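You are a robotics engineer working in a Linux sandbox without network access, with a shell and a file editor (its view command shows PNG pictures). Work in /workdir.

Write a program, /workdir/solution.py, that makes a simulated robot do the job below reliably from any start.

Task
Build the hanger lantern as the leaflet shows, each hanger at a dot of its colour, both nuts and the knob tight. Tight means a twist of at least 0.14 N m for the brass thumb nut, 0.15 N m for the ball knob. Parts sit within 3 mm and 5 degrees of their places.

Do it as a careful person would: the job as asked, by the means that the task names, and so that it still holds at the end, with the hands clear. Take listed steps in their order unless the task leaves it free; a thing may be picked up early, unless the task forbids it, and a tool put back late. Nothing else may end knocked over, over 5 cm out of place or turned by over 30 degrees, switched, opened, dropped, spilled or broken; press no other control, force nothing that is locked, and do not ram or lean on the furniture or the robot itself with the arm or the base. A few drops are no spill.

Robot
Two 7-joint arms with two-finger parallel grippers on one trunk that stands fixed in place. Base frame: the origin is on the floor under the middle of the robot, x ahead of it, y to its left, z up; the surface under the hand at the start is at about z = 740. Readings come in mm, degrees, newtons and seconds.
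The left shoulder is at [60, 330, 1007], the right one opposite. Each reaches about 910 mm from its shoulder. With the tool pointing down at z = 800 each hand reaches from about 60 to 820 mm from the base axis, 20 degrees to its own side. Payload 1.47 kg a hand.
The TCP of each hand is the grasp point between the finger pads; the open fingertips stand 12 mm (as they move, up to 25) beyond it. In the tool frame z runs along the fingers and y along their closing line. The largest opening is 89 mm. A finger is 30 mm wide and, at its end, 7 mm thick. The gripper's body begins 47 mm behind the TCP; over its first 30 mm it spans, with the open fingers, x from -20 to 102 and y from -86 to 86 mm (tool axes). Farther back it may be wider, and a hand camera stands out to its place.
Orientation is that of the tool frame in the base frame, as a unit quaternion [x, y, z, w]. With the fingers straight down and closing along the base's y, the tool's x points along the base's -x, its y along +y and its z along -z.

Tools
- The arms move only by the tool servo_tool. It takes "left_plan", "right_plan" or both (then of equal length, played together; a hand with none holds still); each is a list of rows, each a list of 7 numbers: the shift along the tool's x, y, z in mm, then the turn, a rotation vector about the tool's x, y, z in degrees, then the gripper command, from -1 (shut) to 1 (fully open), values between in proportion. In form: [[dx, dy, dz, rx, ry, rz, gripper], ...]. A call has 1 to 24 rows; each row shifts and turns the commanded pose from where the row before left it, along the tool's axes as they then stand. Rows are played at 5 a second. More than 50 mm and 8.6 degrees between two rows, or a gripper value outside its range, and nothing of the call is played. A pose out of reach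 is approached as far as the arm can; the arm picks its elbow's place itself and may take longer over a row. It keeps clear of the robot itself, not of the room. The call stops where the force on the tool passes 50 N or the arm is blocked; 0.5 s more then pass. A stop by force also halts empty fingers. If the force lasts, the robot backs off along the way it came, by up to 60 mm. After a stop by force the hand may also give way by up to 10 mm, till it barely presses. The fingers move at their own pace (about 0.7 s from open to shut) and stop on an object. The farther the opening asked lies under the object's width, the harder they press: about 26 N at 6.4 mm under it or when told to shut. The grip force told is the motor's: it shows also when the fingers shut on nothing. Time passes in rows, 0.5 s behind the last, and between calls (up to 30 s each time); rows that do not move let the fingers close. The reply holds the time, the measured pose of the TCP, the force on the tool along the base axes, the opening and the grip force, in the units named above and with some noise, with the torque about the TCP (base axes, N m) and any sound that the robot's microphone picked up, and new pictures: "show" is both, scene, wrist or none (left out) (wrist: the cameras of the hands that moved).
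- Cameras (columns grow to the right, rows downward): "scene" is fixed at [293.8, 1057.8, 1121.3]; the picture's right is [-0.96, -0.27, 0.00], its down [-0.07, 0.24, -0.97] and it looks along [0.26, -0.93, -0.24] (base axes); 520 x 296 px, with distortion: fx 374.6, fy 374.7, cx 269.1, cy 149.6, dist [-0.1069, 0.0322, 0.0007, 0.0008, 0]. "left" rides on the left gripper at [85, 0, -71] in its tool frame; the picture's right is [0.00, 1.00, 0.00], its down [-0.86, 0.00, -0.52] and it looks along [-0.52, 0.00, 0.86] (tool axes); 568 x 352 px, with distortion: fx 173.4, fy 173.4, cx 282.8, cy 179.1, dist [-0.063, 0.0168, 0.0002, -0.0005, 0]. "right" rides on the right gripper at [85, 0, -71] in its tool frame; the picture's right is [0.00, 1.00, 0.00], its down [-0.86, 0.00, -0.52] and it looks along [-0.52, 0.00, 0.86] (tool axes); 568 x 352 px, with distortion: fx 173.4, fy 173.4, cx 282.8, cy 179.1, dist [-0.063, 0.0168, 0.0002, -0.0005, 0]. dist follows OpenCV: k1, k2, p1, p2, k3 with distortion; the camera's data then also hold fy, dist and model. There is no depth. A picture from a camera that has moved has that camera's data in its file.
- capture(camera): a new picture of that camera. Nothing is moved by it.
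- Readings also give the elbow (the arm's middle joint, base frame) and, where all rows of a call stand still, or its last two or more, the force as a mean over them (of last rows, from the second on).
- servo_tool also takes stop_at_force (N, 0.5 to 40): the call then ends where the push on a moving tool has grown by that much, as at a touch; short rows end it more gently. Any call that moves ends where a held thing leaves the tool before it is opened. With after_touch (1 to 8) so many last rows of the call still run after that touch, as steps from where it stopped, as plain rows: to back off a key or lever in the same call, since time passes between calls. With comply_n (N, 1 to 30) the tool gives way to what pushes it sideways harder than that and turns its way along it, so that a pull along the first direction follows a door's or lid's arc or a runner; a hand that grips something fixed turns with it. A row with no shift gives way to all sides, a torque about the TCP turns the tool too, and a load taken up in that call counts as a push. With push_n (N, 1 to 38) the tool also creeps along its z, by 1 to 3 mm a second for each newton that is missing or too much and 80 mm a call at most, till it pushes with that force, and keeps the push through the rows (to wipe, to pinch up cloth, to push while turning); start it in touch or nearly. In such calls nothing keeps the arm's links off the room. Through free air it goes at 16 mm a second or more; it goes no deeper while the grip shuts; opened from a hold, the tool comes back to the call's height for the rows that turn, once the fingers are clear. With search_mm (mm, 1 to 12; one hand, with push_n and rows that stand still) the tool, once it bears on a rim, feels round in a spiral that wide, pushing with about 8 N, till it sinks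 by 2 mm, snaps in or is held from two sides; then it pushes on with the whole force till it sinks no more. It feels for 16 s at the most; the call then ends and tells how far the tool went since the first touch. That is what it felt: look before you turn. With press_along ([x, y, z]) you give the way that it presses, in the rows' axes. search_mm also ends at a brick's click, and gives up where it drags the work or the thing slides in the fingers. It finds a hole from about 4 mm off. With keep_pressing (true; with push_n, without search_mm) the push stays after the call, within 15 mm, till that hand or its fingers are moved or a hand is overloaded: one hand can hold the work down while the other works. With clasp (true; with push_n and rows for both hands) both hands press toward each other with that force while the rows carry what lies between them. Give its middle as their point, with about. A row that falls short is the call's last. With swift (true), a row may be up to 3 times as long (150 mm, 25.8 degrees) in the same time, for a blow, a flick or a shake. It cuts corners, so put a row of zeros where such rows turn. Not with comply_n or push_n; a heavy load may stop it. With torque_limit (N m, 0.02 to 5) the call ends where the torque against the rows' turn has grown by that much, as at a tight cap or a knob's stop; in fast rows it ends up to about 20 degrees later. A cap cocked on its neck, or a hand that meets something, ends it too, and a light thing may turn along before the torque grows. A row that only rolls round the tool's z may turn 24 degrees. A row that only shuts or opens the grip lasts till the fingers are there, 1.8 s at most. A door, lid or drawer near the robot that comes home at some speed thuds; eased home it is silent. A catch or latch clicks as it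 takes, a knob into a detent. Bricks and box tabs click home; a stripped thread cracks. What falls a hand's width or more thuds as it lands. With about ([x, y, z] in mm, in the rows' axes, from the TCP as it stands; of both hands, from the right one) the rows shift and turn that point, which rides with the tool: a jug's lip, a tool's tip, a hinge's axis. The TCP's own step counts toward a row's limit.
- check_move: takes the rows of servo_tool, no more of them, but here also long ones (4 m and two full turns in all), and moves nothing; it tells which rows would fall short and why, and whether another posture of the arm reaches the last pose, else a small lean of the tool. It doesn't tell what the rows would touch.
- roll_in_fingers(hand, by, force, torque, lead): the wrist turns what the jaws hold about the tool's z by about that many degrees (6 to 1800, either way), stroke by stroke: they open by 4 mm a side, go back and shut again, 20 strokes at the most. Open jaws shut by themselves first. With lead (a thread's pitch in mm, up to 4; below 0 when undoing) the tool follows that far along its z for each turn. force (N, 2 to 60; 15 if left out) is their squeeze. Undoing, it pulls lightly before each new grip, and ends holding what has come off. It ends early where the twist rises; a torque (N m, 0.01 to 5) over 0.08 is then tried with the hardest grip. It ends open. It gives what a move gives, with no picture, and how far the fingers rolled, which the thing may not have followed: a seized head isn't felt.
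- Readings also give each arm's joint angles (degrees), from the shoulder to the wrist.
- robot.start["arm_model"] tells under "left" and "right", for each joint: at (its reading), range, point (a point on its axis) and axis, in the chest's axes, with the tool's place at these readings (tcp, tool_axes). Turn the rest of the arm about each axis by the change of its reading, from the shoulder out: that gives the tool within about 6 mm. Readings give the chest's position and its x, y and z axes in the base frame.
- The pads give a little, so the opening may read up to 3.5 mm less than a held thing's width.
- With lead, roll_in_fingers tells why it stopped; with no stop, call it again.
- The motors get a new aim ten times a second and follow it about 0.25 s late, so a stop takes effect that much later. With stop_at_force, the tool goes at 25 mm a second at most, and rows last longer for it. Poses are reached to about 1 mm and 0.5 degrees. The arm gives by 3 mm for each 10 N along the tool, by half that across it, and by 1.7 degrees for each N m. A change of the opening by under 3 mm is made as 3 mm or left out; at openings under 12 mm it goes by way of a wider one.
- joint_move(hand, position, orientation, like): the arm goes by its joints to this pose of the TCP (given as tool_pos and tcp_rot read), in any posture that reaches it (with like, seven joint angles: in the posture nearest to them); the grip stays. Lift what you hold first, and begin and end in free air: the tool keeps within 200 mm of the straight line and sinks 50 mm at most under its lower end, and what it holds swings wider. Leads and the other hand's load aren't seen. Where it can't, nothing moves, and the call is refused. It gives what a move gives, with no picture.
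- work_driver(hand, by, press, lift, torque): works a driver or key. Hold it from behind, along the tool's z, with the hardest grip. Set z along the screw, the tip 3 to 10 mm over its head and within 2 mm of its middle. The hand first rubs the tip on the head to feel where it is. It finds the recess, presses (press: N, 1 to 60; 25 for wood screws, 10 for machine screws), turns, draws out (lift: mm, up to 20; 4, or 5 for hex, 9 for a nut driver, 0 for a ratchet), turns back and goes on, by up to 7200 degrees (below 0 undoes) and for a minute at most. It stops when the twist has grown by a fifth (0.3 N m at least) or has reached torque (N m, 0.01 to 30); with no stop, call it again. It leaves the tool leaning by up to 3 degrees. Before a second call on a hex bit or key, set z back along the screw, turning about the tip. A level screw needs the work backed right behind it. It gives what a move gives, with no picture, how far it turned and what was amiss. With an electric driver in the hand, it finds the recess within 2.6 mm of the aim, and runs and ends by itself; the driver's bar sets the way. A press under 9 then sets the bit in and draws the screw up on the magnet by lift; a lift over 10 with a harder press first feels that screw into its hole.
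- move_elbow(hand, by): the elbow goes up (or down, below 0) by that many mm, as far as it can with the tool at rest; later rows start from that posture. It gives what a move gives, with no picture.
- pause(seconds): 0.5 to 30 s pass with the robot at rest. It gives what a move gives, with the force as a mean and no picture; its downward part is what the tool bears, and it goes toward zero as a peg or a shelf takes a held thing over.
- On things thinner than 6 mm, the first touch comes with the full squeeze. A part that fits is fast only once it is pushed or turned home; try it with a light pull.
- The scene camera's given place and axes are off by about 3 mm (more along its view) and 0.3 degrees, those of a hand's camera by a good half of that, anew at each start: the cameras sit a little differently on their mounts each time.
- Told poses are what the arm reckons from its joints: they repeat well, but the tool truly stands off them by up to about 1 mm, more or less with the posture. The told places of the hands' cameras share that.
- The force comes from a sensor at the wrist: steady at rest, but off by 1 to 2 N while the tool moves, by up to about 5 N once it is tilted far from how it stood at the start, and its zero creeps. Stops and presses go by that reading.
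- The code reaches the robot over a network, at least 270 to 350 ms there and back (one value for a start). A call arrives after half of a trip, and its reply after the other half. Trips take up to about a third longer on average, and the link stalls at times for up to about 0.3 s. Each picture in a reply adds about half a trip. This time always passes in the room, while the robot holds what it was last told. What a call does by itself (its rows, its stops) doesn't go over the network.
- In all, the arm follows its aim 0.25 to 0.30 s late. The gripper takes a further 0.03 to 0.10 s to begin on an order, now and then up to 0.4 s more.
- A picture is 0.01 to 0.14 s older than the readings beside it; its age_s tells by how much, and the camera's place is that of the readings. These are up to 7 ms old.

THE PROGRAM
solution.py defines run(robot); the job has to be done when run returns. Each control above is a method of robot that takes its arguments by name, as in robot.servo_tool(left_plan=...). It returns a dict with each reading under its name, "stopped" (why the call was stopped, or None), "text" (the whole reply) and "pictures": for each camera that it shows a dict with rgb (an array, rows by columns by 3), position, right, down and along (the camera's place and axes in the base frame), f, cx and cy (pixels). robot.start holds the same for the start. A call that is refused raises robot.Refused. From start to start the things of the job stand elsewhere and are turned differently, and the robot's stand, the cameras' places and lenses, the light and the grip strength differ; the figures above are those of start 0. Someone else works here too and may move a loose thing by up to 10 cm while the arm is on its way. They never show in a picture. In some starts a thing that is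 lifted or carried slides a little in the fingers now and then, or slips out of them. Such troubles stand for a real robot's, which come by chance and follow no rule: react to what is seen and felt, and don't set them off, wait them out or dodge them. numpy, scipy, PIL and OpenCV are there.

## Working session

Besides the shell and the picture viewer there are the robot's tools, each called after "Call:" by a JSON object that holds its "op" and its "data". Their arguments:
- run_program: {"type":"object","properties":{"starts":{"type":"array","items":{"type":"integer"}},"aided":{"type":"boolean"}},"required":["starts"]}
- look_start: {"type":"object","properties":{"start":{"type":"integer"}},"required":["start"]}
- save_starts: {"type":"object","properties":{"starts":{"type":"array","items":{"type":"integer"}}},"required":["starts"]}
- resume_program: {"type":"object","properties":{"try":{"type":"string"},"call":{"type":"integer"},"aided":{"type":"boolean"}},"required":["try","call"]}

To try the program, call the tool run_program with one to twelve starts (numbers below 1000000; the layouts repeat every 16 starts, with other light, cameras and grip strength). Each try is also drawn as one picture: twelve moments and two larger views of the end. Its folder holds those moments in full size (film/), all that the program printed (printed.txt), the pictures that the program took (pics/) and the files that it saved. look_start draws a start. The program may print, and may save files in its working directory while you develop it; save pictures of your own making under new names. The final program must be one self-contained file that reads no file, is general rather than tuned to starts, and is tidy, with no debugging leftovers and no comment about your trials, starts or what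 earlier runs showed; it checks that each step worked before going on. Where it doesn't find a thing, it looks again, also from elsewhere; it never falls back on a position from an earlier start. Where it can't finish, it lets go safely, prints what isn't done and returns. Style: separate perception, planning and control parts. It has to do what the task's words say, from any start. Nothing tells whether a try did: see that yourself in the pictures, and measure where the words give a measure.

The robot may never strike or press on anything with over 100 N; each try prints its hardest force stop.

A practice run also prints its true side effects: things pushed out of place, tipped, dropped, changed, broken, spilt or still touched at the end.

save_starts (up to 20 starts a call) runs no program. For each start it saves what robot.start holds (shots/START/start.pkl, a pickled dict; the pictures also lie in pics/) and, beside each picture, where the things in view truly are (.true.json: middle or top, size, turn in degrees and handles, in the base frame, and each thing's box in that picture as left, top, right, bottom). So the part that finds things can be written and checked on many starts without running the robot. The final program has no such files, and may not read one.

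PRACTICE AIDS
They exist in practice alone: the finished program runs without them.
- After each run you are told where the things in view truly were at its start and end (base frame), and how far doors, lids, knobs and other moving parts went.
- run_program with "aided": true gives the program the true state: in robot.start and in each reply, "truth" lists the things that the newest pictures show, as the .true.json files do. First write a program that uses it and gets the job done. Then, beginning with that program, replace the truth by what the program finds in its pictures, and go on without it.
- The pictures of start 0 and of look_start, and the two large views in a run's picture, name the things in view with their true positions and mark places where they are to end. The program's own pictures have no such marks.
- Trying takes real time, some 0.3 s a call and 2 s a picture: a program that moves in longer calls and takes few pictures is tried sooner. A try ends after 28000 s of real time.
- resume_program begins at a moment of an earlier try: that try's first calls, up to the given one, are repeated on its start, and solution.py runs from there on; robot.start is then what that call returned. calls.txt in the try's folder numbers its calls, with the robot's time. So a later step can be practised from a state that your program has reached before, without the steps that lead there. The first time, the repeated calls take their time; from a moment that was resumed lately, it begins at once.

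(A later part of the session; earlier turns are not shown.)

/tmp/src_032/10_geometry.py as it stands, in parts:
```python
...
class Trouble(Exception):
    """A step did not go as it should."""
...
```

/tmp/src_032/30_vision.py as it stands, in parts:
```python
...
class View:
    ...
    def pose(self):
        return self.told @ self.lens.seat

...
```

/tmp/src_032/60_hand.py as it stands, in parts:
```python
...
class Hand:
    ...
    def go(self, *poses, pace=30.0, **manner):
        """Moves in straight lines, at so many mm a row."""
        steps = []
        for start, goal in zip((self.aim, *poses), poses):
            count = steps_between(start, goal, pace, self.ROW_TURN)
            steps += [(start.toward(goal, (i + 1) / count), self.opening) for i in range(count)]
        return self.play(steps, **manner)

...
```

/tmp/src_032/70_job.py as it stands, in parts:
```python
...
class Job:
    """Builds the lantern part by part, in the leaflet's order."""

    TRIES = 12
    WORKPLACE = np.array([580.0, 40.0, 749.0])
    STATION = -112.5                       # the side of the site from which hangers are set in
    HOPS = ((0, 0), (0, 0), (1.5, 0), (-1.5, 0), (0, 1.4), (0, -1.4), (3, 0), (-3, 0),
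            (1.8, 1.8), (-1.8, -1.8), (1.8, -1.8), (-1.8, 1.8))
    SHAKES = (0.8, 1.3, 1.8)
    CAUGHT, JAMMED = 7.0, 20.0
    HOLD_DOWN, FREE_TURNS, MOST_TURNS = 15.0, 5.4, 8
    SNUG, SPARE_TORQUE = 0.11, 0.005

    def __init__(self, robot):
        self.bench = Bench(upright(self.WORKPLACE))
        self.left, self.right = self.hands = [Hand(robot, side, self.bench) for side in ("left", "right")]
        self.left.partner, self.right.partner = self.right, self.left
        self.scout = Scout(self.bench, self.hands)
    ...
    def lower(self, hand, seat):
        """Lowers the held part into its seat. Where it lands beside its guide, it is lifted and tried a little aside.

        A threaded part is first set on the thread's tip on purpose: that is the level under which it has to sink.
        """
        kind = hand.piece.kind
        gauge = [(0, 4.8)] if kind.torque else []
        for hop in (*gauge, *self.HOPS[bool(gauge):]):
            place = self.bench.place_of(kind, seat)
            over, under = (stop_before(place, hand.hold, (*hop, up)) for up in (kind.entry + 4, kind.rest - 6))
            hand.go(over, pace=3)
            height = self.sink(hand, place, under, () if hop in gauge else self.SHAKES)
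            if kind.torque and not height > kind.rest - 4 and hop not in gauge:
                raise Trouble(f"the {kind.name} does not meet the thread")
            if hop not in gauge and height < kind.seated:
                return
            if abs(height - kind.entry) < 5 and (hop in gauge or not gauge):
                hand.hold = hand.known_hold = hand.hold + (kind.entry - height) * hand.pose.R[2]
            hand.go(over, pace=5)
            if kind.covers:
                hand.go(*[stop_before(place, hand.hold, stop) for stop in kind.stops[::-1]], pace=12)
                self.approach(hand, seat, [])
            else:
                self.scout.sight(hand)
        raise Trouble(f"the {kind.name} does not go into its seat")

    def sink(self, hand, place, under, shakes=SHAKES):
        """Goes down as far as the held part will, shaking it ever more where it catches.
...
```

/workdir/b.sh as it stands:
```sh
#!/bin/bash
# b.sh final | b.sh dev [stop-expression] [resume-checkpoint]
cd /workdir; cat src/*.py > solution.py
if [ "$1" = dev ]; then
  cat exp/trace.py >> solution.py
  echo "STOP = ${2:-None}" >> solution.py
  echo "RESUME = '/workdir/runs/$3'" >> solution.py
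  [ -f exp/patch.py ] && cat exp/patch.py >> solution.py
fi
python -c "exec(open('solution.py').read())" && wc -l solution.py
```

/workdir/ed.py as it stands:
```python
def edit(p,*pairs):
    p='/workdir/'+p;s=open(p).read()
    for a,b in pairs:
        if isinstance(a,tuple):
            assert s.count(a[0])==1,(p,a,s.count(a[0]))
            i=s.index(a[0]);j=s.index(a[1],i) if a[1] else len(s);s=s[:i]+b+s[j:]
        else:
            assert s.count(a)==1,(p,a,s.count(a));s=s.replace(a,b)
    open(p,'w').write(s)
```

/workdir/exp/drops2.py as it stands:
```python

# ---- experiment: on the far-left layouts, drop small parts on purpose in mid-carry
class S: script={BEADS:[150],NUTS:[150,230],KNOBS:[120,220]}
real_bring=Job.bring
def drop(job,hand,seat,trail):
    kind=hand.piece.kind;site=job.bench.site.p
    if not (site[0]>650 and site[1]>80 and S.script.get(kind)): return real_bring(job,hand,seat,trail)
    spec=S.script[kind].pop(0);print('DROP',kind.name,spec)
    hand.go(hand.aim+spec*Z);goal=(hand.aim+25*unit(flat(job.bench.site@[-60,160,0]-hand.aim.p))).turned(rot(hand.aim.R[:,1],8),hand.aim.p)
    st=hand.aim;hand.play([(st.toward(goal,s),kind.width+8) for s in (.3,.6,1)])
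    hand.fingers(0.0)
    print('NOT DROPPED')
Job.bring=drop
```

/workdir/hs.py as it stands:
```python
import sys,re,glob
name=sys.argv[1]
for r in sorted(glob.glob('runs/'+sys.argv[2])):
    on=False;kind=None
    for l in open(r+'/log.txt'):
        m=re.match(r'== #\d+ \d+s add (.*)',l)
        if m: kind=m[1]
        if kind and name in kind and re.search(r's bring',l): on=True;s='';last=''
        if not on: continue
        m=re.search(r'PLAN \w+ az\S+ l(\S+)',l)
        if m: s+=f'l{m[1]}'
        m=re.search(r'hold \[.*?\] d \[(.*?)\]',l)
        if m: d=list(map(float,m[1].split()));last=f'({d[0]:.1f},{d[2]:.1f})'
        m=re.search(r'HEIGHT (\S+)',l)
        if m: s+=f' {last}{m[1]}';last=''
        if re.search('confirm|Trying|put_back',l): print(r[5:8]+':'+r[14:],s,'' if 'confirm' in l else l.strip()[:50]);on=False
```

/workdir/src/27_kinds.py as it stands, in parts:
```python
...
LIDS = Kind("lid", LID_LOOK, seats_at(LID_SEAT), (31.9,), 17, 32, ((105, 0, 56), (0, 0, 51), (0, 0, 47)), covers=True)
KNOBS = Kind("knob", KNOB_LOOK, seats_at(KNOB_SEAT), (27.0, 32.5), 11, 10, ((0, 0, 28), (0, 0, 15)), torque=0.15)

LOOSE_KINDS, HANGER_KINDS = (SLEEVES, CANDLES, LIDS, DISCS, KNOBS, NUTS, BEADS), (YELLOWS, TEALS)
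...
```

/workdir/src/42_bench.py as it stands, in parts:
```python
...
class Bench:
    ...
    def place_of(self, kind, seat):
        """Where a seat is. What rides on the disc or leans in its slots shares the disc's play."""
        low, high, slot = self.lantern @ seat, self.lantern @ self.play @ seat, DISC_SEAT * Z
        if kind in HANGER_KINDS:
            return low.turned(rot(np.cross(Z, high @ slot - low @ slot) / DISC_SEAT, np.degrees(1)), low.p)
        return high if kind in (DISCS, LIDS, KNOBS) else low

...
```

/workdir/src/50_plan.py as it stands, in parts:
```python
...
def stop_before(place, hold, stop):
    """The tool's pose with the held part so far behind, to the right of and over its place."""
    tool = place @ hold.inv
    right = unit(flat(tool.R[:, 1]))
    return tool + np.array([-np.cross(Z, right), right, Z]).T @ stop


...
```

```bash
cd /workdir && cat > /tmp/e.py <<'EOF'
import sys; sys.path.insert(0,'/workdir')
from ed import edit
edit('src/70_job.py',(("        A threaded part is first set on the thread's tip on purpose","            hand.go(over, pace=5)\n"),
'''        A threaded part is first set on the thread's tip on purpose, and once more if it then slides in the fingers:
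        that is the level under which it has to sink.
        """
        kind, gauged = hand.piece.kind, []
        hops = list(self.HOPS[bool(kind.torque):])
        while hops:
            gauging = bool(kind.torque) and len(gauged) < 2 and hand.known_hold not in gauged
            place, hop = self.bench.place_of(kind, seat), self.BESIDE_BORE if gauging else hops.pop(0)
            over, under = (stop_before(place, hand.hold, (*hop, up)) for up in (kind.entry + 4, kind.rest - 6))
            hand.go(over, pace=3)
            height = self.sink(hand, place, under, () if gauging else self.SHAKES)
            if kind.torque and not gauging and not height > kind.rest - 4:
                raise Trouble(f"the {kind.name} does not meet the thread")
            if not gauging and height < kind.seated:
                return
            if abs(height - kind.entry) < 5 and (gauging or not kind.torque):
                hand.hold = hand.known_hold = hand.hold + (kind.entry - height) * hand.pose.R[2]
            gauged += [hand.known_hold] * gauging
'''),
("    SHAKES = (0.8, 1.3, 1.8)\n","    SHAKES, BESIDE_BORE = (0.8, 1.3, 1.8), (0, 4.8)\n"))
edit('src/27_kinds.py',("((0, 0, 28), (0, 0, 15)), torque=0.15)","((0, 0, 28), (0, 0, 15)),\n             leans=(16, 24, 10, 5, 0, 35), torque=0.15)"))
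EOF
python /tmp/e.py && awk 'length>120' src/*.py; cat t45.py; grep -n "lower\|sink" exp/trace.py
```

```text
from syn import *
import sys,time
from multiprocessing import Pool
def one(s):
    j=synth(s);b=j.bench;out=[f'L{s}']
    for kind in LEAFLET_ORDER:
        for i in range(kind.count):
            piece=nearest(j,kind)
            if kind in HANGER_KINDS:
                put(j,piece);continue
            seat=b.free_seats(kind)[0];t=time.time()
            try:
                hand,plan=first_plan((h,h.planner.picking(piece,seat)) for h in j.hands)
                out.append(f'{kind.name[:3]}:{hand.side[0]}{desc(plan.way[1]).split()[1]}c{plan.cost:.0f}')
            except Trouble: out.append(f'{kind.name}:NONE')
            put(j,piece,seat)
            if kind.torque:
                try:
                    for h in j.hands: h.park=lambda h=h: h.planner.stay(h.planner.home)
                    r=j.team_for(piece);out.append(f'[{r[0].side[0]}{desc(r[1].way[1]).split()[1]} {r[1].aim[1]}]')
                    for h in j.hands: h.park()
                except Trouble: out.append('[NOTEAM]')
    return ' '.join(out)
with Pool(4) as p:
    for r in p.imap(one,STARTS): print(r,flush=True)
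73:hook(Job, 'sink', lambda r, b, t, *a: print(f'     HEIGHT {r:.1f}'))
76:for nm in ('add', 'tighten', 'turn_lantern', 'take', 'bring', 'lower', 'confirm', 'put_back', 'resettle'):
```

```bash
cd /workdir && time python t45.py 2>&1 | cut -c1-260
```

```text
L1 can:ll45c23 sle:ll78c36 bea:ll0c9 bea:ll0c15 dis:ll0c11 nut:ll0c12 [ll0 120] nut:ll0c9 [ll0 120] lid:ll0c4 kno:ll16c8 [ll0 240]
L2 can:ll55c21 sle:ll78c24 bea:ll0c10 bea:ll0c11 dis:ll0c7 nut:ll0c12 [ll0 120] nut:ll0c9 [ll0 120] lid:ll0c5 kno:ll16c6 [ll0 240]
L4 can:ll55c21 sle:ll78c22 bea:ll5c12 bea:ll0c11 dis:ll5c8 nut:ll10c19 [ll4 96] nut:ll0c10 [ll0 120] lid:ll5c7 kno:ll16c7 [ll4 120]
L5 can:ll55c23 sle:ll78c26 bea:ll0c10 bea:ll16c22 dis:ll0c9 nut:ll0c10 [ll0 120] nut:ll0c11 [ll0 120] lid:ll0c4 kno:ll16c7 [ll0 240]
L6 can:ll45c21 sle:ll78c23 bea:ll16c25 bea:ll35c24 dis:ll16c15 nut:ll35c40 [rl0 120] nut:ll10c22 [ll8 96] lid:ll16c14 kno:ll24c13 [rl8 72]
L7 can:ll45c25 sle:ll78c40 bea:ll5c17 bea:ll0c12 dis:ll0c6 nut:ll0c9 [ll0 120] nut:ll0c9 [ll0 120] lid:ll0c4 kno:ll16c7 [ll0 240]
L8 can:ll45c25 sle:ll78c40 bea:ll0c12 bea:ll16c22 dis:ll0c6 nut:ll0c10 [ll0 120] nut:ll0c9 [ll0 120] lid:ll0c4 kno:ll16c7 [ll0 240]
L10 can:ll55c21 sle:ll78c26 bea:ll5c12 bea:ll0c9 dis:ll0c12 nut:ll5c16 [rl0 120] nut:ll0c11 [ll0 120] lid:ll0c7 kno:ll16c7 [rl0 240]
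L11 can:ll55c22 sle:ll78c22 bea:ll5c12 bea:ll0c9 dis:ll5c7 nut:ll10c19 [ll4 96] nut:ll0c10 [ll0 120] lid:ll5c7 kno:ll16c7 [ll4 120]
L13 can:ll55c22 sle:ll78c22 bea:ll5c11 bea:ll0c10 dis:ll5c8 nut:ll10c19 [ll4 96] nut:ll0c10 [ll0 120] lid:ll5c7 kno:ll16c7 [ll4 120]
L14 can:ll45c25 sle:ll78c40 bea:ll0c11 bea:ll0c15 dis:ll0c7 nut:ll0c9 [ll0 120] nut:ll0c9 [ll0 120] lid:ll0c4 kno:ll16c7 [ll0 240]
L15 can:ll55c21 sle:ll78c26 bea:ll5c12 bea:ll0c11 dis:ll0c11 nut:ll5c17 [rl0 120] nut:ll0c9 [ll0 120] lid:ll0c7 kno:ll16c7 [rl0 240]
real	3m18.067s
user	5m41.338s
sys	0m3.333s
```

```bash
cd /workdir && cp exp/drops2.py exp/patch.py && ./b.sh dev None && rm exp/patch.py && cp -r src /tmp/src_033
```

```text
2457 solution.py
```

Call:
{"op": "run_program", "data": {"starts": [71,68,80,81,82,85,86,87,88,90,94,95], "aided": true}}

```text
start 71: the program ran to its end; ended at 1561 s after 731 calls; force stops 0; side effects: none; picture: runs/033_start71/film.png
truly, at the start (base frame, mm): battery candle middle [401.0, 221.0, 799.0], turned 81.0 degrees; frosted sleeve middle [667.0, 310.0, 816.0], turned -90.0 degrees; wooden bead middle [444.0, 295.0, 757.0], turned -121.0 degrees; wooden bead middle [449.0, 157.0, 757.0], turned 114.0 degrees; slotted disc middle [467.0, 453.0, 790.0], turned -90.0 degrees; yellow hanger middle [453.0, -120.0, 877.0], turned 0.0 degrees; teal hanger middle [453.0, -175.0, 877.0], turned 0.0 degrees; yellow hanger middle [453.0, -230.0, 877.0], turned 0.0 degrees; teal hanger middle [453.0, -285.0, 877.0], turned 0.0 degrees; yellow hanger middle [593.0, -120.0, 877.0], turned 0.0 degrees; teal hanger middle [593.0, -175.0, 877.0], turned 0.0 degrees; yellow hanger middle [593.0, -230.0, 877.0], turned 0.0 degrees; teal hanger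 middle [593.0, -285.0, 877.0], turned 0.0 degrees; tin lid middle [642.0, 453.0, 766.0], turned -90.0 degrees; brass thumb nut middle [530.0, 352.0, 755.0], turned 6.0 degrees; brass thumb nut middle [552.0, 275.0, 755.0], turned -90.0 degrees
truly, at the end (base frame, mm): frosted sleeve middle [569.0, 105.0, 839.0], turned -28.0 degrees; slotted disc middle [569.0, 105.0, 1004.0], turned -87.0 degrees; yellow hanger middle [523.0, 202.0, 878.0], turned 115.0 degrees; teal hanger middle [605.0, 206.0, 878.0], turned 70.0 degrees; yellow hanger middle [615.0, 8.0, 877.0], turned -64.0 degrees; teal hanger middle [533.0, 4.0, 878.0], turned -110.0 degrees; yellow hanger middle [472.0, 59.0, 878.0], turned -155.0 degrees; teal hanger middle [670.0, 69.0, 878.0], turned -20.0 degrees; yellow hanger middle [666.0, 151.0, 878.0], turned 25.0 degrees; teal hanger middle [468.0, 141.0, 878.0], turned 160.0 degrees; tin lid middle [569.0, 104.0, 1010.0], turned -132.0 degrees; ball knob middle [569.0, 105.0, 1042.0], turned -128.0 degrees; primer spray can middle [230.0, -610.0, 1311.0], turned 180.0 degrees; lantern base middle [569.0, 105.0, 870.0], turned -87.0 degrees
Trying again, as the left hand touched something on its way.
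The lantern is built.
END #731 1561s real 2882

start 68: the program ran to its end; ended at 2557 s after 1081 calls; force stops 0; side effects: none; picture: runs/033_start68/film.png
truly, at the start (base frame, mm): battery candle middle [518.0, 336.0, 799.0], turned 83.0 degrees; frosted sleeve middle [820.0, 299.0, 816.0], turned 79.0 degrees; wooden bead middle [571.0, 351.0, 757.0], turned -70.0 degrees; wooden bead middle [502.0, 199.0, 757.0], turned 101.0 degrees; slotted disc middle [567.0, 453.0, 790.0], turned -90.0 degrees; yellow hanger middle [553.0, -120.0, 877.0], turned 0.0 degrees; teal hanger middle [553.0, -175.0, 877.0], turned 0.0 degrees; yellow hanger middle [553.0, -230.0, 877.0], turned 0.0 degrees; teal hanger middle [553.0, -285.0, 877.0], turned 0.0 degrees; yellow hanger middle [693.0, -120.0, 877.0], turned 0.0 degrees; teal hanger middle [693.0, -175.0, 877.0], turned 0.0 degrees; yellow hanger middle [693.0, -230.0, 877.0], turned 0.0 degrees; teal hanger middle [693.0, -285.0, 877.0], turned 0.0 degrees; tin lid middle [742.0, 453.0, 766.0], turned -90.0 degrees; brass thumb nut middle [638.0, 314.0, 755.0], turned 170.0 degrees; brass thumb nut middle [564.0, 254.0, 755.0], turned -76.0 degrees
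truly, at the end (base frame, mm): frosted sleeve middle [670.0, 104.0, 839.0], turned 76.0 degrees; slotted disc middle [669.0, 104.0, 1004.0], turned -94.0 degrees; yellow hanger middle [634.0, 206.0, 878.0], turned 109.0 degrees; teal hanger middle [716.0, 201.0, 878.0], turned 64.0 degrees; yellow hanger middle [705.0, 3.0, 878.0], turned -71.0 degrees; teal hanger middle [623.0, 8.0, 878.0], turned -116.0 degrees; yellow hanger middle [568.0, 69.0, 878.0], turned -161.0 degrees; teal hanger middle [766.0, 58.0, 878.0], turned -26.0 degrees; yellow hanger middle [771.0, 140.0, 878.0], turned 19.0 degrees; teal hanger middle [573.0, 152.0, 878.0], turned 154.0 degrees; tin lid middle [669.0, 104.0, 1010.0], turned -123.0 degrees; ball knob middle [669.0, 104.0, 1042.0], turned -175.0 degrees; primer spray can middle [330.0, -610.0, 1311.0], turned 180.0 degrees; black spray paint can middle [230.0, -630.0, 1311.0], turned -165.0 degrees; mug middle [310.0, -620.0, 895.0], turned 20.0 degrees
DROP nut 230
Trying again, as the nut slipped out of the fingers.
DROP knob 120
Trying again, as the knob slipped out of the fingers.
DROP knob 220
Trying again, as the knob slipped out of the fingers.
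The lantern is built.
END #1080 2556s real 4682

start 80: the program ran to its end; ended at 1403 s after 672 calls; force stops 0; side effects: none; picture: runs/033_start80/film.png
truly, at the start (base frame, mm): battery candle middle [425.0, 74.0, 799.0], turned -23.0 degrees; frosted sleeve middle [667.0, 210.0, 816.0], turned -90.0 degrees; wooden bead middle [405.0, 138.0, 757.0], turned 82.0 degrees; wooden bead middle [381.0, 244.0, 757.0], turned -171.0 degrees; slotted disc middle [434.0, 399.0, 790.0], turned -18.0 degrees; yellow hanger middle [453.0, -220.0, 877.0], turned 0.0 degrees; teal hanger middle [453.0, -275.0, 877.0], turned 0.0 degrees; yellow hanger middle [453.0, -330.0, 877.0], turned 0.0 degrees; teal hanger middle [453.0, -385.0, 877.0], turned 0.0 degrees; yellow hanger middle [593.0, -220.0, 877.0], turned 0.0 degrees; teal hanger middle [593.0, -275.0, 877.0], turned 0.0 degrees; yellow hanger middle [593.0, -330.0, 877.0], turned 0.0 degrees; teal hanger middle [593.0, -385.0, 877.0], turned 0.0 degrees; tin lid middle [642.0, 353.0, 766.0], turned -90.0 degrees; brass thumb nut middle [506.0, 222.0, 755.0], turned 137.0 degrees; brass thumb nut middle [464.0, 144.0, 755.0], turned -61.0 degrees
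truly, at the end (base frame, mm): battery candle middle [566.0, 5.0, 815.0], turned 100.0 degrees; frosted sleeve middle [568.0, 4.0, 838.0], turned -104.0 degrees; slotted disc middle [567.0, 5.0, 1004.0], turned -89.0 degrees; yellow hanger middle [524.0, 103.0, 878.0], turned 114.0 degrees; teal hanger middle [606.0, 105.0, 878.0], turned 69.0 degrees; yellow hanger middle [610.0, -94.0, 878.0], turned -66.0 degrees; teal hanger middle [528.0, -95.0, 878.0], turned -111.0 degrees; yellow hanger middle [469.0, -38.0, 878.0], turned -156.0 degrees; teal hanger middle [667.0, -34.0, 878.0], turned -21.0 degrees; yellow hanger middle [665.0, 48.0, 878.0], turned 24.0 degrees; teal hanger middle [467.0, 43.0, 878.0], turned 159.0 degrees; tin lid middle [567.0, 5.0, 1010.0], turned -134.0 degrees; ball knob middle [567.0, 5.0, 1042.0], turned 77.0 degrees
Trying again, as the lid slipped out of the fingers.
The lantern is built.
END #671 1402s real 2742

start 81: the program ran to its end; ended at 1426 s after 674 calls; force stops 0; side effects: none; picture: runs/033_start81/film.png
truly, at the start (base frame, mm): battery candle middle [340.0, 73.0, 799.0], turned 90.0 degrees; frosted sleeve middle [617.0, 210.0, 816.0], turned -90.0 degrees; wooden bead middle [477.0, 164.0, 757.0], turned 107.0 degrees; wooden bead middle [357.0, 169.0, 757.0], turned -78.0 degrees; slotted disc middle [417.0, 353.0, 790.0], turned -90.0 degrees; yellow hanger middle [403.0, -220.0, 877.0], turned 0.0 degrees; teal hanger middle [403.0, -275.0, 877.0], turned 0.0 degrees; yellow hanger middle [403.0, -330.0, 877.0], turned 0.0 degrees; teal hanger middle [403.0, -385.0, 877.0], turned 0.0 degrees; yellow hanger middle [543.0, -220.0, 877.0], turned 0.0 degrees; teal hanger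 middle [543.0, -275.0, 877.0], turned 0.0 degrees; yellow hanger middle [543.0, -330.0, 877.0], turned 0.0 degrees; teal hanger middle [543.0, -385.0, 877.0], turned 0.0 degrees; tin lid middle [592.0, 353.0, 766.0], turned -90.0 degrees; brass thumb nut middle [502.0, 230.0, 755.0], turned -90.0 degrees; brass thumb nut middle [420.0, 160.0, 755.0], turned -176.0 degrees
truly, at the end (base frame, mm): battery candle middle [518.0, 5.0, 815.0], turned 46.0 degrees; frosted sleeve middle [518.0, 5.0, 838.0], turned -13.0 degrees; wooden bead middle [516.0, 51.0, 963.0], turned -67.0 degrees; slotted disc middle [518.0, 5.0, 1004.0], turned -89.0 degrees; yellow hanger middle [475.0, 103.0, 878.0], turned 114.0 degrees; teal hanger middle [557.0, 105.0, 878.0], turned 69.0 degrees; yellow hanger middle [561.0, -93.0, 878.0], turned -66.0 degrees; teal hanger middle [479.0, -95.0, 878.0], turned -111.0 degrees; yellow hanger middle [420.0, -38.0, 878.0], turned -156.0 degrees; teal hanger middle [618.0, -33.0, 878.0], turned -21.0 degrees; yellow hanger middle [616.0, 49.0, 878.0], turned 24.0 degrees; teal hanger middle [418.0, 44.0, 878.0], turned 159.0 degrees; tin lid middle [518.0, 5.0, 1010.0], turned -134.0 degrees; ball knob middle [518.0, 5.0, 1042.0], turned -120.0 degrees
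Trying again, as the bead is no longer where it was.
The lantern is built.
END #674 1426s real 2773

start 82: the program ran to its end; ended at 1474 s after 693 calls; force stops 0; side effects: none; picture: runs/033_start82/film.png
truly, at the start (base frame, mm): battery candle middle [439.0, 295.0, 799.0], turned -178.0 degrees; frosted sleeve middle [707.0, 233.0, 816.0], turned 88.0 degrees; wooden bead middle [489.0, 195.0, 757.0], turned -24.0 degrees; wooden bead middle [437.0, 164.0, 757.0], turned -97.0 degrees; slotted disc middle [488.0, 476.0, 790.0], turned -153.0 degrees; yellow hanger middle [503.0, -170.0, 877.0], turned 0.0 degrees; teal hanger middle [503.0, -225.0, 877.0], turned 0.0 degrees; yellow hanger middle [503.0, -280.0, 877.0], turned 0.0 degrees; teal hanger middle [503.0, -335.0, 877.0], turned 0.0 degrees; yellow hanger middle [643.0, -170.0, 877.0], turned 0.0 degrees; teal hanger middle [643.0, -225.0, 877.0], turned 0.0 degrees; yellow hanger middle [643.0, -280.0, 877.0], turned 0.0 degrees; teal hanger middle [643.0, -335.0, 877.0], turned 0.0 degrees; tin lid middle [715.0, 396.0, 766.0], turned 178.0 degrees; brass thumb nut middle [583.0, 306.0, 755.0], turned 113.0 degrees; brass thumb nut middle [542.0, 185.0, 755.0], turned -79.0 degrees
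truly, at the end (base frame, mm): frosted sleeve middle [619.0, 55.0, 838.0], turned 74.0 degrees; slotted disc middle [619.0, 55.0, 1004.0], turned 91.0 degrees; yellow hanger middle [576.0, 153.0, 878.0], turned 114.0 degrees; teal hanger middle [658.0, 155.0, 878.0], turned 69.0 degrees; yellow hanger middle [662.0, -43.0, 878.0], turned -66.0 degrees; teal hanger middle [580.0, -45.0, 878.0], turned -111.0 degrees; yellow hanger middle [521.0, 12.0, 878.0], turned -156.0 degrees; teal hanger middle [719.0, 17.0, 877.0], turned -21.0 degrees; yellow hanger middle [717.0, 99.0, 878.0], turned 24.0 degrees; teal hanger middle [519.0, 94.0, 878.0], turned 159.0 degrees; tin lid middle [620.0, 55.0, 1010.0], turned 150.0 degrees; ball knob middle [619.0, 55.0, 1042.0], turned 169.0 degrees
Trying again, as the bead is no longer where it was.
The lantern is built.
END #693 1474s real 2832

start 85: the program ran to its end; ended at 1655 s after 722 calls; force stops 0; side effects: none; picture: runs/033_start85/film.png
truly, at the start (base frame, mm): battery candle middle [455.0, 201.0, 799.0], turned -87.0 degrees; frosted sleeve middle [701.0, 256.0, 816.0], turned -81.0 degrees; wooden bead middle [451.0, 124.0, 757.0], turned 96.0 degrees; wooden bead middle [359.0, 284.0, 750.0], turned 91.0 degrees; slotted disc middle [421.0, 444.0, 789.0], turned 155.0 degrees; yellow hanger middle [453.0, -170.0, 877.0], turned 0.0 degrees; teal hanger middle [453.0, -225.0, 877.0], turned 0.0 degrees; yellow hanger middle [453.0, -280.0, 877.0], turned 0.0 degrees; teal hanger middle [453.0, -335.0, 877.0], turned 0.0 degrees; yellow hanger middle [593.0, -170.0, 877.0], turned 0.0 degrees; teal hanger middle [593.0, -225.0, 877.0], turned 0.0 degrees; yellow hanger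 middle [593.0, -280.0, 877.0], turned 0.0 degrees; teal hanger middle [593.0, -335.0, 877.0], turned 0.0 degrees; tin lid middle [642.0, 403.0, 766.0], turned -90.0 degrees; brass thumb nut middle [465.0, 310.0, 755.0], turned -26.0 degrees; brass thumb nut middle [495.0, 261.0, 755.0], turned 74.0 degrees
truly, at the end (base frame, mm): frosted sleeve middle [569.0, 54.0, 838.0], turned -96.0 degrees; slotted disc middle [568.0, 55.0, 1004.0], turned 92.0 degrees; yellow hanger middle [525.0, 153.0, 877.0], turned 114.0 degrees; teal hanger middle [607.0, 155.0, 878.0], turned 69.0 degrees; yellow hanger middle [611.0, -43.0, 878.0], turned -66.0 degrees; teal hanger middle [529.0, -45.0, 878.0], turned -111.0 degrees; yellow hanger middle [470.0, 12.0, 878.0], turned -156.0 degrees; teal hanger middle [668.0, 16.0, 878.0], turned -21.0 degrees; yellow hanger middle [666.0, 98.0, 878.0], turned 24.0 degrees; teal hanger middle [468.0, 94.0, 878.0], turned 159.0 degrees; tin lid middle [568.0, 56.0, 1010.0], turned -134.0 degrees; ball knob middle [568.0, 55.0, 1042.0], turned 150.0 degrees; primer spray can middle [230.0, -660.0, 1311.0], turned 180.0 degrees
Trying again, as the bead is no longer where it was.
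The lantern is built.
END #722 1655s real 3062

start 86: the program ran to its end; ended at 1654 s after 727 calls; force stops 0; side effects: none; picture: runs/033_start86/film.png
truly, at the start (base frame, mm): battery candle middle [515.0, 142.0, 799.0], turned -136.0 degrees; frosted sleeve middle [767.0, 160.0, 816.0], turned -90.0 degrees; wooden bead middle [505.0, 58.0, 757.0], turned 160.0 degrees; slotted disc middle [546.0, 316.0, 790.0], turned -90.0 degrees; yellow hanger middle [553.0, -270.0, 877.0], turned 0.0 degrees; teal hanger middle [553.0, -325.0, 877.0], turned 0.0 degrees; yellow hanger middle [553.0, -380.0, 877.0], turned 0.0 degrees; teal hanger middle [553.0, -435.0, 877.0], turned 0.0 degrees; yellow hanger middle [693.0, -270.0, 877.0], turned 0.0 degrees; teal hanger middle [693.0, -325.0, 877.0], turned 0.0 degrees; yellow hanger middle [693.0, -380.0, 877.0], turned 0.0 degrees; teal hanger middle [693.0, -435.0, 877.0], turned 0.0 degrees; tin lid middle [742.0, 303.0, 766.0], turned -90.0 degrees; brass thumb nut middle [583.0, 193.0, 755.0], turned -160.0 degrees; brass thumb nut middle [609.0, 75.0, 755.0], turned 177.0 degrees; ball knob middle [699.0, 155.0, 764.0], turned -90.0 degrees
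truly, at the end (base frame, mm): frosted sleeve middle [667.0, -47.0, 838.0], turned -74.0 degrees; slotted disc middle [667.0, -46.0, 1004.0], turned -89.0 degrees; yellow hanger middle [624.0, 52.0, 877.0], turned 114.0 degrees; teal hanger middle [706.0, 54.0, 877.0], turned 69.0 degrees; yellow hanger middle [710.0, -144.0, 878.0], turned -66.0 degrees; teal hanger middle [628.0, -146.0, 878.0], turned -111.0 degrees; yellow hanger middle [569.0, -89.0, 878.0], turned -156.0 degrees; teal hanger middle [767.0, -85.0, 878.0], turned -21.0 degrees; yellow hanger middle [765.0, -3.0, 878.0], turned 24.0 degrees; teal hanger middle [567.0, -7.0, 877.0], turned 159.0 degrees; tin lid middle [667.0, -45.0, 1010.0], turned -119.0 degrees; ball knob middle [667.0, -46.0, 1042.0], turned -129.0 degrees
The lantern is built.
END #726 1654s real 3414

start 87: the program ran to its end; ended at 1444 s after 694 calls; force stops 0; side effects: none; picture: runs/033_start87/film.png
truly, at the start (base frame, mm): battery candle middle [401.0, 221.0, 799.0], turned 81.0 degrees; frosted sleeve middle [667.0, 310.0, 816.0], turned -90.0 degrees; wooden bead middle [444.0, 295.0, 757.0], turned -121.0 degrees; wooden bead middle [449.0, 157.0, 757.0], turned 114.0 degrees; slotted disc middle [467.0, 453.0, 790.0], turned -90.0 degrees; yellow hanger middle [453.0, -120.0, 877.0], turned 0.0 degrees; teal hanger middle [453.0, -175.0, 877.0], turned 0.0 degrees; yellow hanger middle [453.0, -230.0, 877.0], turned 0.0 degrees; teal hanger middle [453.0, -285.0, 877.0], turned 0.0 degrees; yellow hanger middle [593.0, -120.0, 877.0], turned 0.0 degrees; teal hanger middle [593.0, -175.0, 877.0], turned 0.0 degrees; yellow hanger middle [593.0, -230.0, 877.0], turned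 0.0 degrees; teal hanger middle [593.0, -285.0, 877.0], turned 0.0 degrees; tin lid middle [642.0, 453.0, 766.0], turned -90.0 degrees; brass thumb nut middle [530.0, 352.0, 755.0], turned 6.0 degrees; brass thumb nut middle [552.0, 275.0, 755.0], turned -90.0 degrees
truly, at the end (base frame, mm): frosted sleeve middle [569.0, 105.0, 839.0], turned -29.0 degrees; wooden bead middle [566.0, 151.0, 963.0], turned -135.0 degrees; slotted disc middle [568.0, 104.0, 1004.0], turned -89.0 degrees; yellow hanger middle [525.0, 203.0, 878.0], turned 114.0 degrees; teal hanger middle [608.0, 205.0, 878.0], turned 69.0 degrees; yellow hanger middle [612.0, 7.0, 878.0], turned -66.0 degrees; teal hanger middle [529.0, 5.0, 878.0], turned -111.0 degrees; yellow hanger middle [470.0, 62.0, 878.0], turned -156.0 degrees; teal hanger middle [668.0, 66.0, 878.0], turned -21.0 degrees; yellow hanger middle [667.0, 148.0, 878.0], turned 24.0 degrees; teal hanger middle [469.0, 144.0, 878.0], turned 159.0 degrees; tin lid middle [569.0, 105.0, 1010.0], turned -134.0 degrees; ball knob middle [568.0, 104.0, 1042.0], turned 135.0 degrees; primer spray can middle [230.0, -610.0, 1311.0], turned -180.0 degrees; lantern base middle [568.0, 105.0, 870.0], turned -89.0 degrees
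The lantern is built.
END #694 1444s real 2749

start 88: the program ran to its end; ended at 1575 s after 734 calls; force stops 0; side effects: none; picture: runs/033_start88/film.png
truly, at the start (base frame, mm): battery candle middle [419.0, 196.0, 799.0], turned 118.0 degrees; frosted sleeve middle [667.0, 310.0, 816.0], turned -90.0 degrees; wooden bead middle [456.0, 317.0, 757.0], turned 129.0 degrees; wooden bead middle [359.0, 284.0, 750.0], turned -89.0 degrees; slotted disc middle [467.0, 453.0, 790.0], turned -90.0 degrees; yellow hanger middle [453.0, -120.0, 877.0], turned 0.0 degrees; teal hanger middle [453.0, -175.0, 877.0], turned 0.0 degrees; yellow hanger middle [453.0, -230.0, 877.0], turned 0.0 degrees; teal hanger middle [453.0, -285.0, 877.0], turned 0.0 degrees; yellow hanger middle [593.0, -120.0, 877.0], turned 0.0 degrees; teal hanger middle [593.0, -175.0, 877.0], turned 0.0 degrees; yellow hanger middle [593.0, -230.0, 877.0], turned 0.0 degrees; teal hanger middle [593.0, -285.0, 877.0], turned 0.0 degrees; tin lid middle [642.0, 453.0, 766.0], turned -90.0 degrees; brass thumb nut middle [552.0, 330.0, 755.0], turned -90.0 degrees; brass thumb nut middle [575.0, 271.0, 755.0], turned -63.0 degrees
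truly, at the end (base frame, mm): frosted sleeve middle [567.0, 105.0, 839.0], turned -30.0 degrees; slotted disc middle [568.0, 105.0, 1004.0], turned -89.0 degrees; yellow hanger middle [525.0, 204.0, 878.0], turned 113.0 degrees; teal hanger middle [607.0, 205.0, 878.0], turned 68.0 degrees; yellow hanger middle [610.0, 7.0, 878.0], turned -67.0 degrees; teal hanger middle [528.0, 6.0, 878.0], turned -112.0 degrees; yellow hanger middle [469.0, 63.0, 878.0], turned -157.0 degrees; teal hanger middle [667.0, 65.0, 878.0], turned -22.0 degrees; yellow hanger middle [666.0, 147.0, 878.0], turned 23.0 degrees; teal hanger middle [468.0, 145.0, 878.0], turned 158.0 degrees; tin lid middle [568.0, 105.0, 1010.0], turned -134.0 degrees; ball knob middle [568.0, 105.0, 1042.0], turned 94.0 degrees; primer spray can middle [230.0, -610.0, 1311.0], turned 180.0 degrees; lantern base middle [567.0, 105.0, 870.0], turned -89.0 degrees
The lantern is built.
END #734 1575s real 2896

start 90: the program ran to its end; ended at 1420 s after 660 calls; force stops 0; side effects: none; picture: runs/033_start90/film.png
truly, at the start (base frame, mm): battery candle middle [394.0, 144.0, 799.0], turned -47.0 degrees; frosted sleeve middle [678.0, 147.0, 816.0], turned 88.0 degrees; wooden bead middle [425.0, 35.0, 757.0], turned 104.0 degrees; wooden bead middle [491.0, 95.0, 757.0], turned 29.0 degrees; slotted disc middle [433.0, 326.0, 790.0], turned -124.0 degrees; yellow hanger middle [453.0, -270.0, 877.0], turned 0.0 degrees; teal hanger middle [453.0, -325.0, 877.0], turned 0.0 degrees; yellow hanger middle [453.0, -380.0, 877.0], turned 0.0 degrees; teal hanger middle [453.0, -435.0, 877.0], turned 0.0 degrees; yellow hanger middle [593.0, -270.0, 877.0], turned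 0.0 degrees; teal hanger middle [593.0, -325.0, 877.0], turned 0.0 degrees; yellow hanger middle [593.0, -380.0, 877.0], turned 0.0 degrees; teal hanger middle [593.0, -435.0, 877.0], turned 0.0 degrees; tin lid middle [665.0, 331.0, 766.0], turned 89.0 degrees; brass thumb nut middle [490.0, 192.0, 755.0], turned -98.0 degrees; brass thumb nut middle [562.0, 115.0, 755.0], turned 77.0 degrees
truly, at the end (base frame, mm): frosted sleeve middle [569.0, -47.0, 838.0], turned 89.0 degrees; slotted disc middle [570.0, -47.0, 1004.0], turned -89.0 degrees; yellow hanger middle [526.0, 52.0, 878.0], turned 113.0 degrees; teal hanger middle [609.0, 54.0, 878.0], turned 68.0 degrees; yellow hanger middle [612.0, -144.0, 878.0], turned -67.0 degrees; teal hanger middle [530.0, -146.0, 878.0], turned -112.0 degrees; yellow hanger middle [471.0, -89.0, 878.0], turned -157.0 degrees; teal hanger middle [669.0, -85.0, 878.0], turned -22.0 degrees; yellow hanger middle [668.0, -3.0, 878.0], turned 23.0 degrees; teal hanger middle [470.0, -7.0, 878.0], turned 158.0 degrees; tin lid middle [570.0, -46.0, 1010.0], turned 60.0 degrees; ball knob middle [570.0, -47.0, 1042.0], turned 48.0 degrees
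The lantern is built.
END #660 1420s real 2805

start 94: the program ran to its end; ended at 1468 s after 714 calls; force stops 0; side effects: none; picture: runs/033_start94/film.png
truly, at the start (base frame, mm): battery candle middle [400.0, 256.0, 799.0], turned -139.0 degrees; frosted sleeve middle [667.0, 310.0, 816.0], turned -90.0 degrees; wooden bead middle [413.0, 361.0, 757.0], turned 107.0 degrees; wooden bead middle [439.0, 173.0, 757.0], turned -84.0 degrees; slotted disc middle [449.0, 487.0, 790.0], turned 76.0 degrees; yellow hanger middle [453.0, -120.0, 877.0], turned 0.0 degrees; teal hanger middle [453.0, -175.0, 877.0], turned 0.0 degrees; yellow hanger middle [453.0, -230.0, 877.0], turned 0.0 degrees; teal hanger middle [453.0, -285.0, 877.0], turned 0.0 degrees; yellow hanger middle [593.0, -120.0, 877.0], turned 0.0 degrees; teal hanger middle [593.0, -175.0, 877.0], turned 0.0 degrees; yellow hanger middle [593.0, -230.0, 877.0], turned 0.0 degrees; teal hanger middle [593.0, -285.0, 877.0], turned 0.0 degrees; tin lid middle [642.0, 453.0, 766.0], turned -90.0 degrees; brass thumb nut middle [517.0, 291.0, 755.0], turned -1.0 degrees; brass thumb nut middle [552.0, 275.0, 755.0], turned -90.0 degrees
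truly, at the end (base frame, mm): frosted sleeve middle [568.0, 106.0, 838.0], turned -29.0 degrees; slotted disc middle [569.0, 107.0, 1004.0], turned 91.0 degrees; yellow hanger middle [525.0, 204.0, 878.0], turned 114.0 degrees; teal hanger middle [607.0, 206.0, 878.0], turned 69.0 degrees; yellow hanger middle [612.0, 8.0, 878.0], turned -66.0 degrees; teal hanger middle [530.0, 6.0, 878.0], turned -111.0 degrees; yellow hanger middle [471.0, 63.0, 878.0], turned -156.0 degrees; teal hanger middle [669.0, 67.0, 878.0], turned -21.0 degrees; yellow hanger middle [667.0, 149.0, 878.0], turned 24.0 degrees; teal hanger middle [469.0, 145.0, 878.0], turned 159.0 degrees; tin lid middle [569.0, 106.0, 1010.0], turned -134.0 degrees; ball knob middle [569.0, 107.0, 1042.0], turned 158.0 degrees; primer spray can middle [230.0, -610.0, 1311.0], turned -180.0 degrees; lantern base middle [569.0, 106.0, 870.0], turned -89.0 degrees
The lantern is built.
END #714 1468s real 2751

start 95: the program ran to its end; ended at 1380 s after 685 calls; force stops 0; side effects: none; picture: runs/033_start95/film.png
truly, at the start (base frame, mm): battery candle middle [423.0, 5.0, 799.0], turned 89.0 degrees; frosted sleeve middle [671.0, 142.0, 816.0], turned -78.0 degrees; wooden bead middle [452.0, 114.0, 757.0], turned -158.0 degrees; wooden bead middle [432.0, 169.0, 757.0], turned -169.0 degrees; slotted disc middle [435.0, 351.0, 790.0], turned -6.0 degrees; yellow hanger middle [453.0, -270.0, 877.0], turned 0.0 degrees; teal hanger middle [453.0, -325.0, 877.0], turned 0.0 degrees; yellow hanger middle [453.0, -380.0, 877.0], turned 0.0 degrees; teal hanger middle [453.0, -435.0, 877.0], turned 0.0 degrees; yellow hanger middle [593.0, -270.0, 877.0], turned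 0.0 degrees; teal hanger middle [593.0, -325.0, 877.0], turned 0.0 degrees; yellow hanger middle [593.0, -380.0, 877.0], turned 0.0 degrees; teal hanger middle [593.0, -435.0, 877.0], turned 0.0 degrees; tin lid middle [642.0, 303.0, 766.0], turned -90.0 degrees; brass thumb nut middle [507.0, 142.0, 755.0], turned 57.0 degrees; brass thumb nut middle [552.0, 125.0, 755.0], turned -90.0 degrees
truly, at the end (base frame, mm): frosted sleeve middle [569.0, -45.0, 838.0], turned -77.0 degrees; wooden bead middle [569.0, 2.0, 963.0], turned 177.0 degrees; slotted disc middle [570.0, -44.0, 1004.0], turned -89.0 degrees; yellow hanger middle [527.0, 54.0, 878.0], turned 113.0 degrees; teal hanger middle [609.0, 55.0, 878.0], turned 68.0 degrees; yellow hanger middle [612.0, -143.0, 878.0], turned -67.0 degrees; teal hanger middle [530.0, -144.0, 878.0], turned -111.0 degrees; yellow hanger middle [471.0, -87.0, 878.0], turned -157.0 degrees; teal hanger middle [669.0, -84.0, 877.0], turned -21.0 degrees; yellow hanger middle [668.0, -2.0, 877.0], turned 24.0 degrees; teal hanger middle [470.0, -5.0, 878.0], turned 158.0 degrees; tin lid middle [570.0, -45.0, 1010.0], turned -119.0 degrees; ball knob middle [570.0, -44.0, 1042.0], turned -97.0 degrees
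The lantern is built.
END #685 1379s real 2751
```

```bash
cd /workdir && diff -r src /tmp/src_033 && ls exp runs | tail -30 | tr '\n' ' '; python hs.py knob '033*' | cut -c1-150; grep -h "Trying again" runs/033_start*/printed.txt | sort | uniq -c
```

```text
031_start52 031_start56 031_start58 031_start59 031_start60 031_start63 032_start64 032_start66 032_start67 032_start68 032_start70 032_start71 032_start72 032_start74 032_start75 032_start77 032_start78 032_start79 033_start68 033_start71 033_start80 033_start81 033_start82 033_start85 033_start86 033_start87 033_start88 033_start90 033_start94 033_start95 033:68 l16 (-0.4,-0.2)8.2 (1.3,0.4)5.7 
033:71 l16 (-0.2,-0.1)10.0 (-0.1,0.0)6.3 
033:80 l16 (0.2,0.0)10.0 (0.1,-0.1)6.2 
033:81 l16 (0.2,0.0)10.3 (-0.2,-0.1)6.5 
033:82 l15 (-0.7,-0.3)9.8 (0.2,-0.0)5.1 
033:85 l16 (0.4,0.1)10.6 (-0.1,-0.1)6.8 
033:86 l24 (-0.1,-0.1)9.2 (0.3,0.1)5.6 
033:87 l16 (0.4,0.1)10.8 (-0.3,-0.2)7.0 
033:88 l16 (-0.2,-0.2)10.0 (0.3,-0.0)6.6 
033:90 l16 (0.2,0.1)10.0 (0.0,-0.0)8.1 (-0.3,-0.0)9.4 (-0.2,-0.1)5.8 
033:94 l16 (0.2,0.1)10.6 (-0.3,-0.2)6.2 
033:95 l16 (-0.1,-0.2)10.7 (-0.2,-0.2)5.9 
      3 Trying again, as the bead is no longer where it was.
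      2 Trying again, as the knob slipped out of the fingers.
      1 Trying again, as the left hand touched something on its way.
      1 Trying again, as the lid slipped out of the fingers.
      1 Trying again, as the nut slipped out of the fingers.
```

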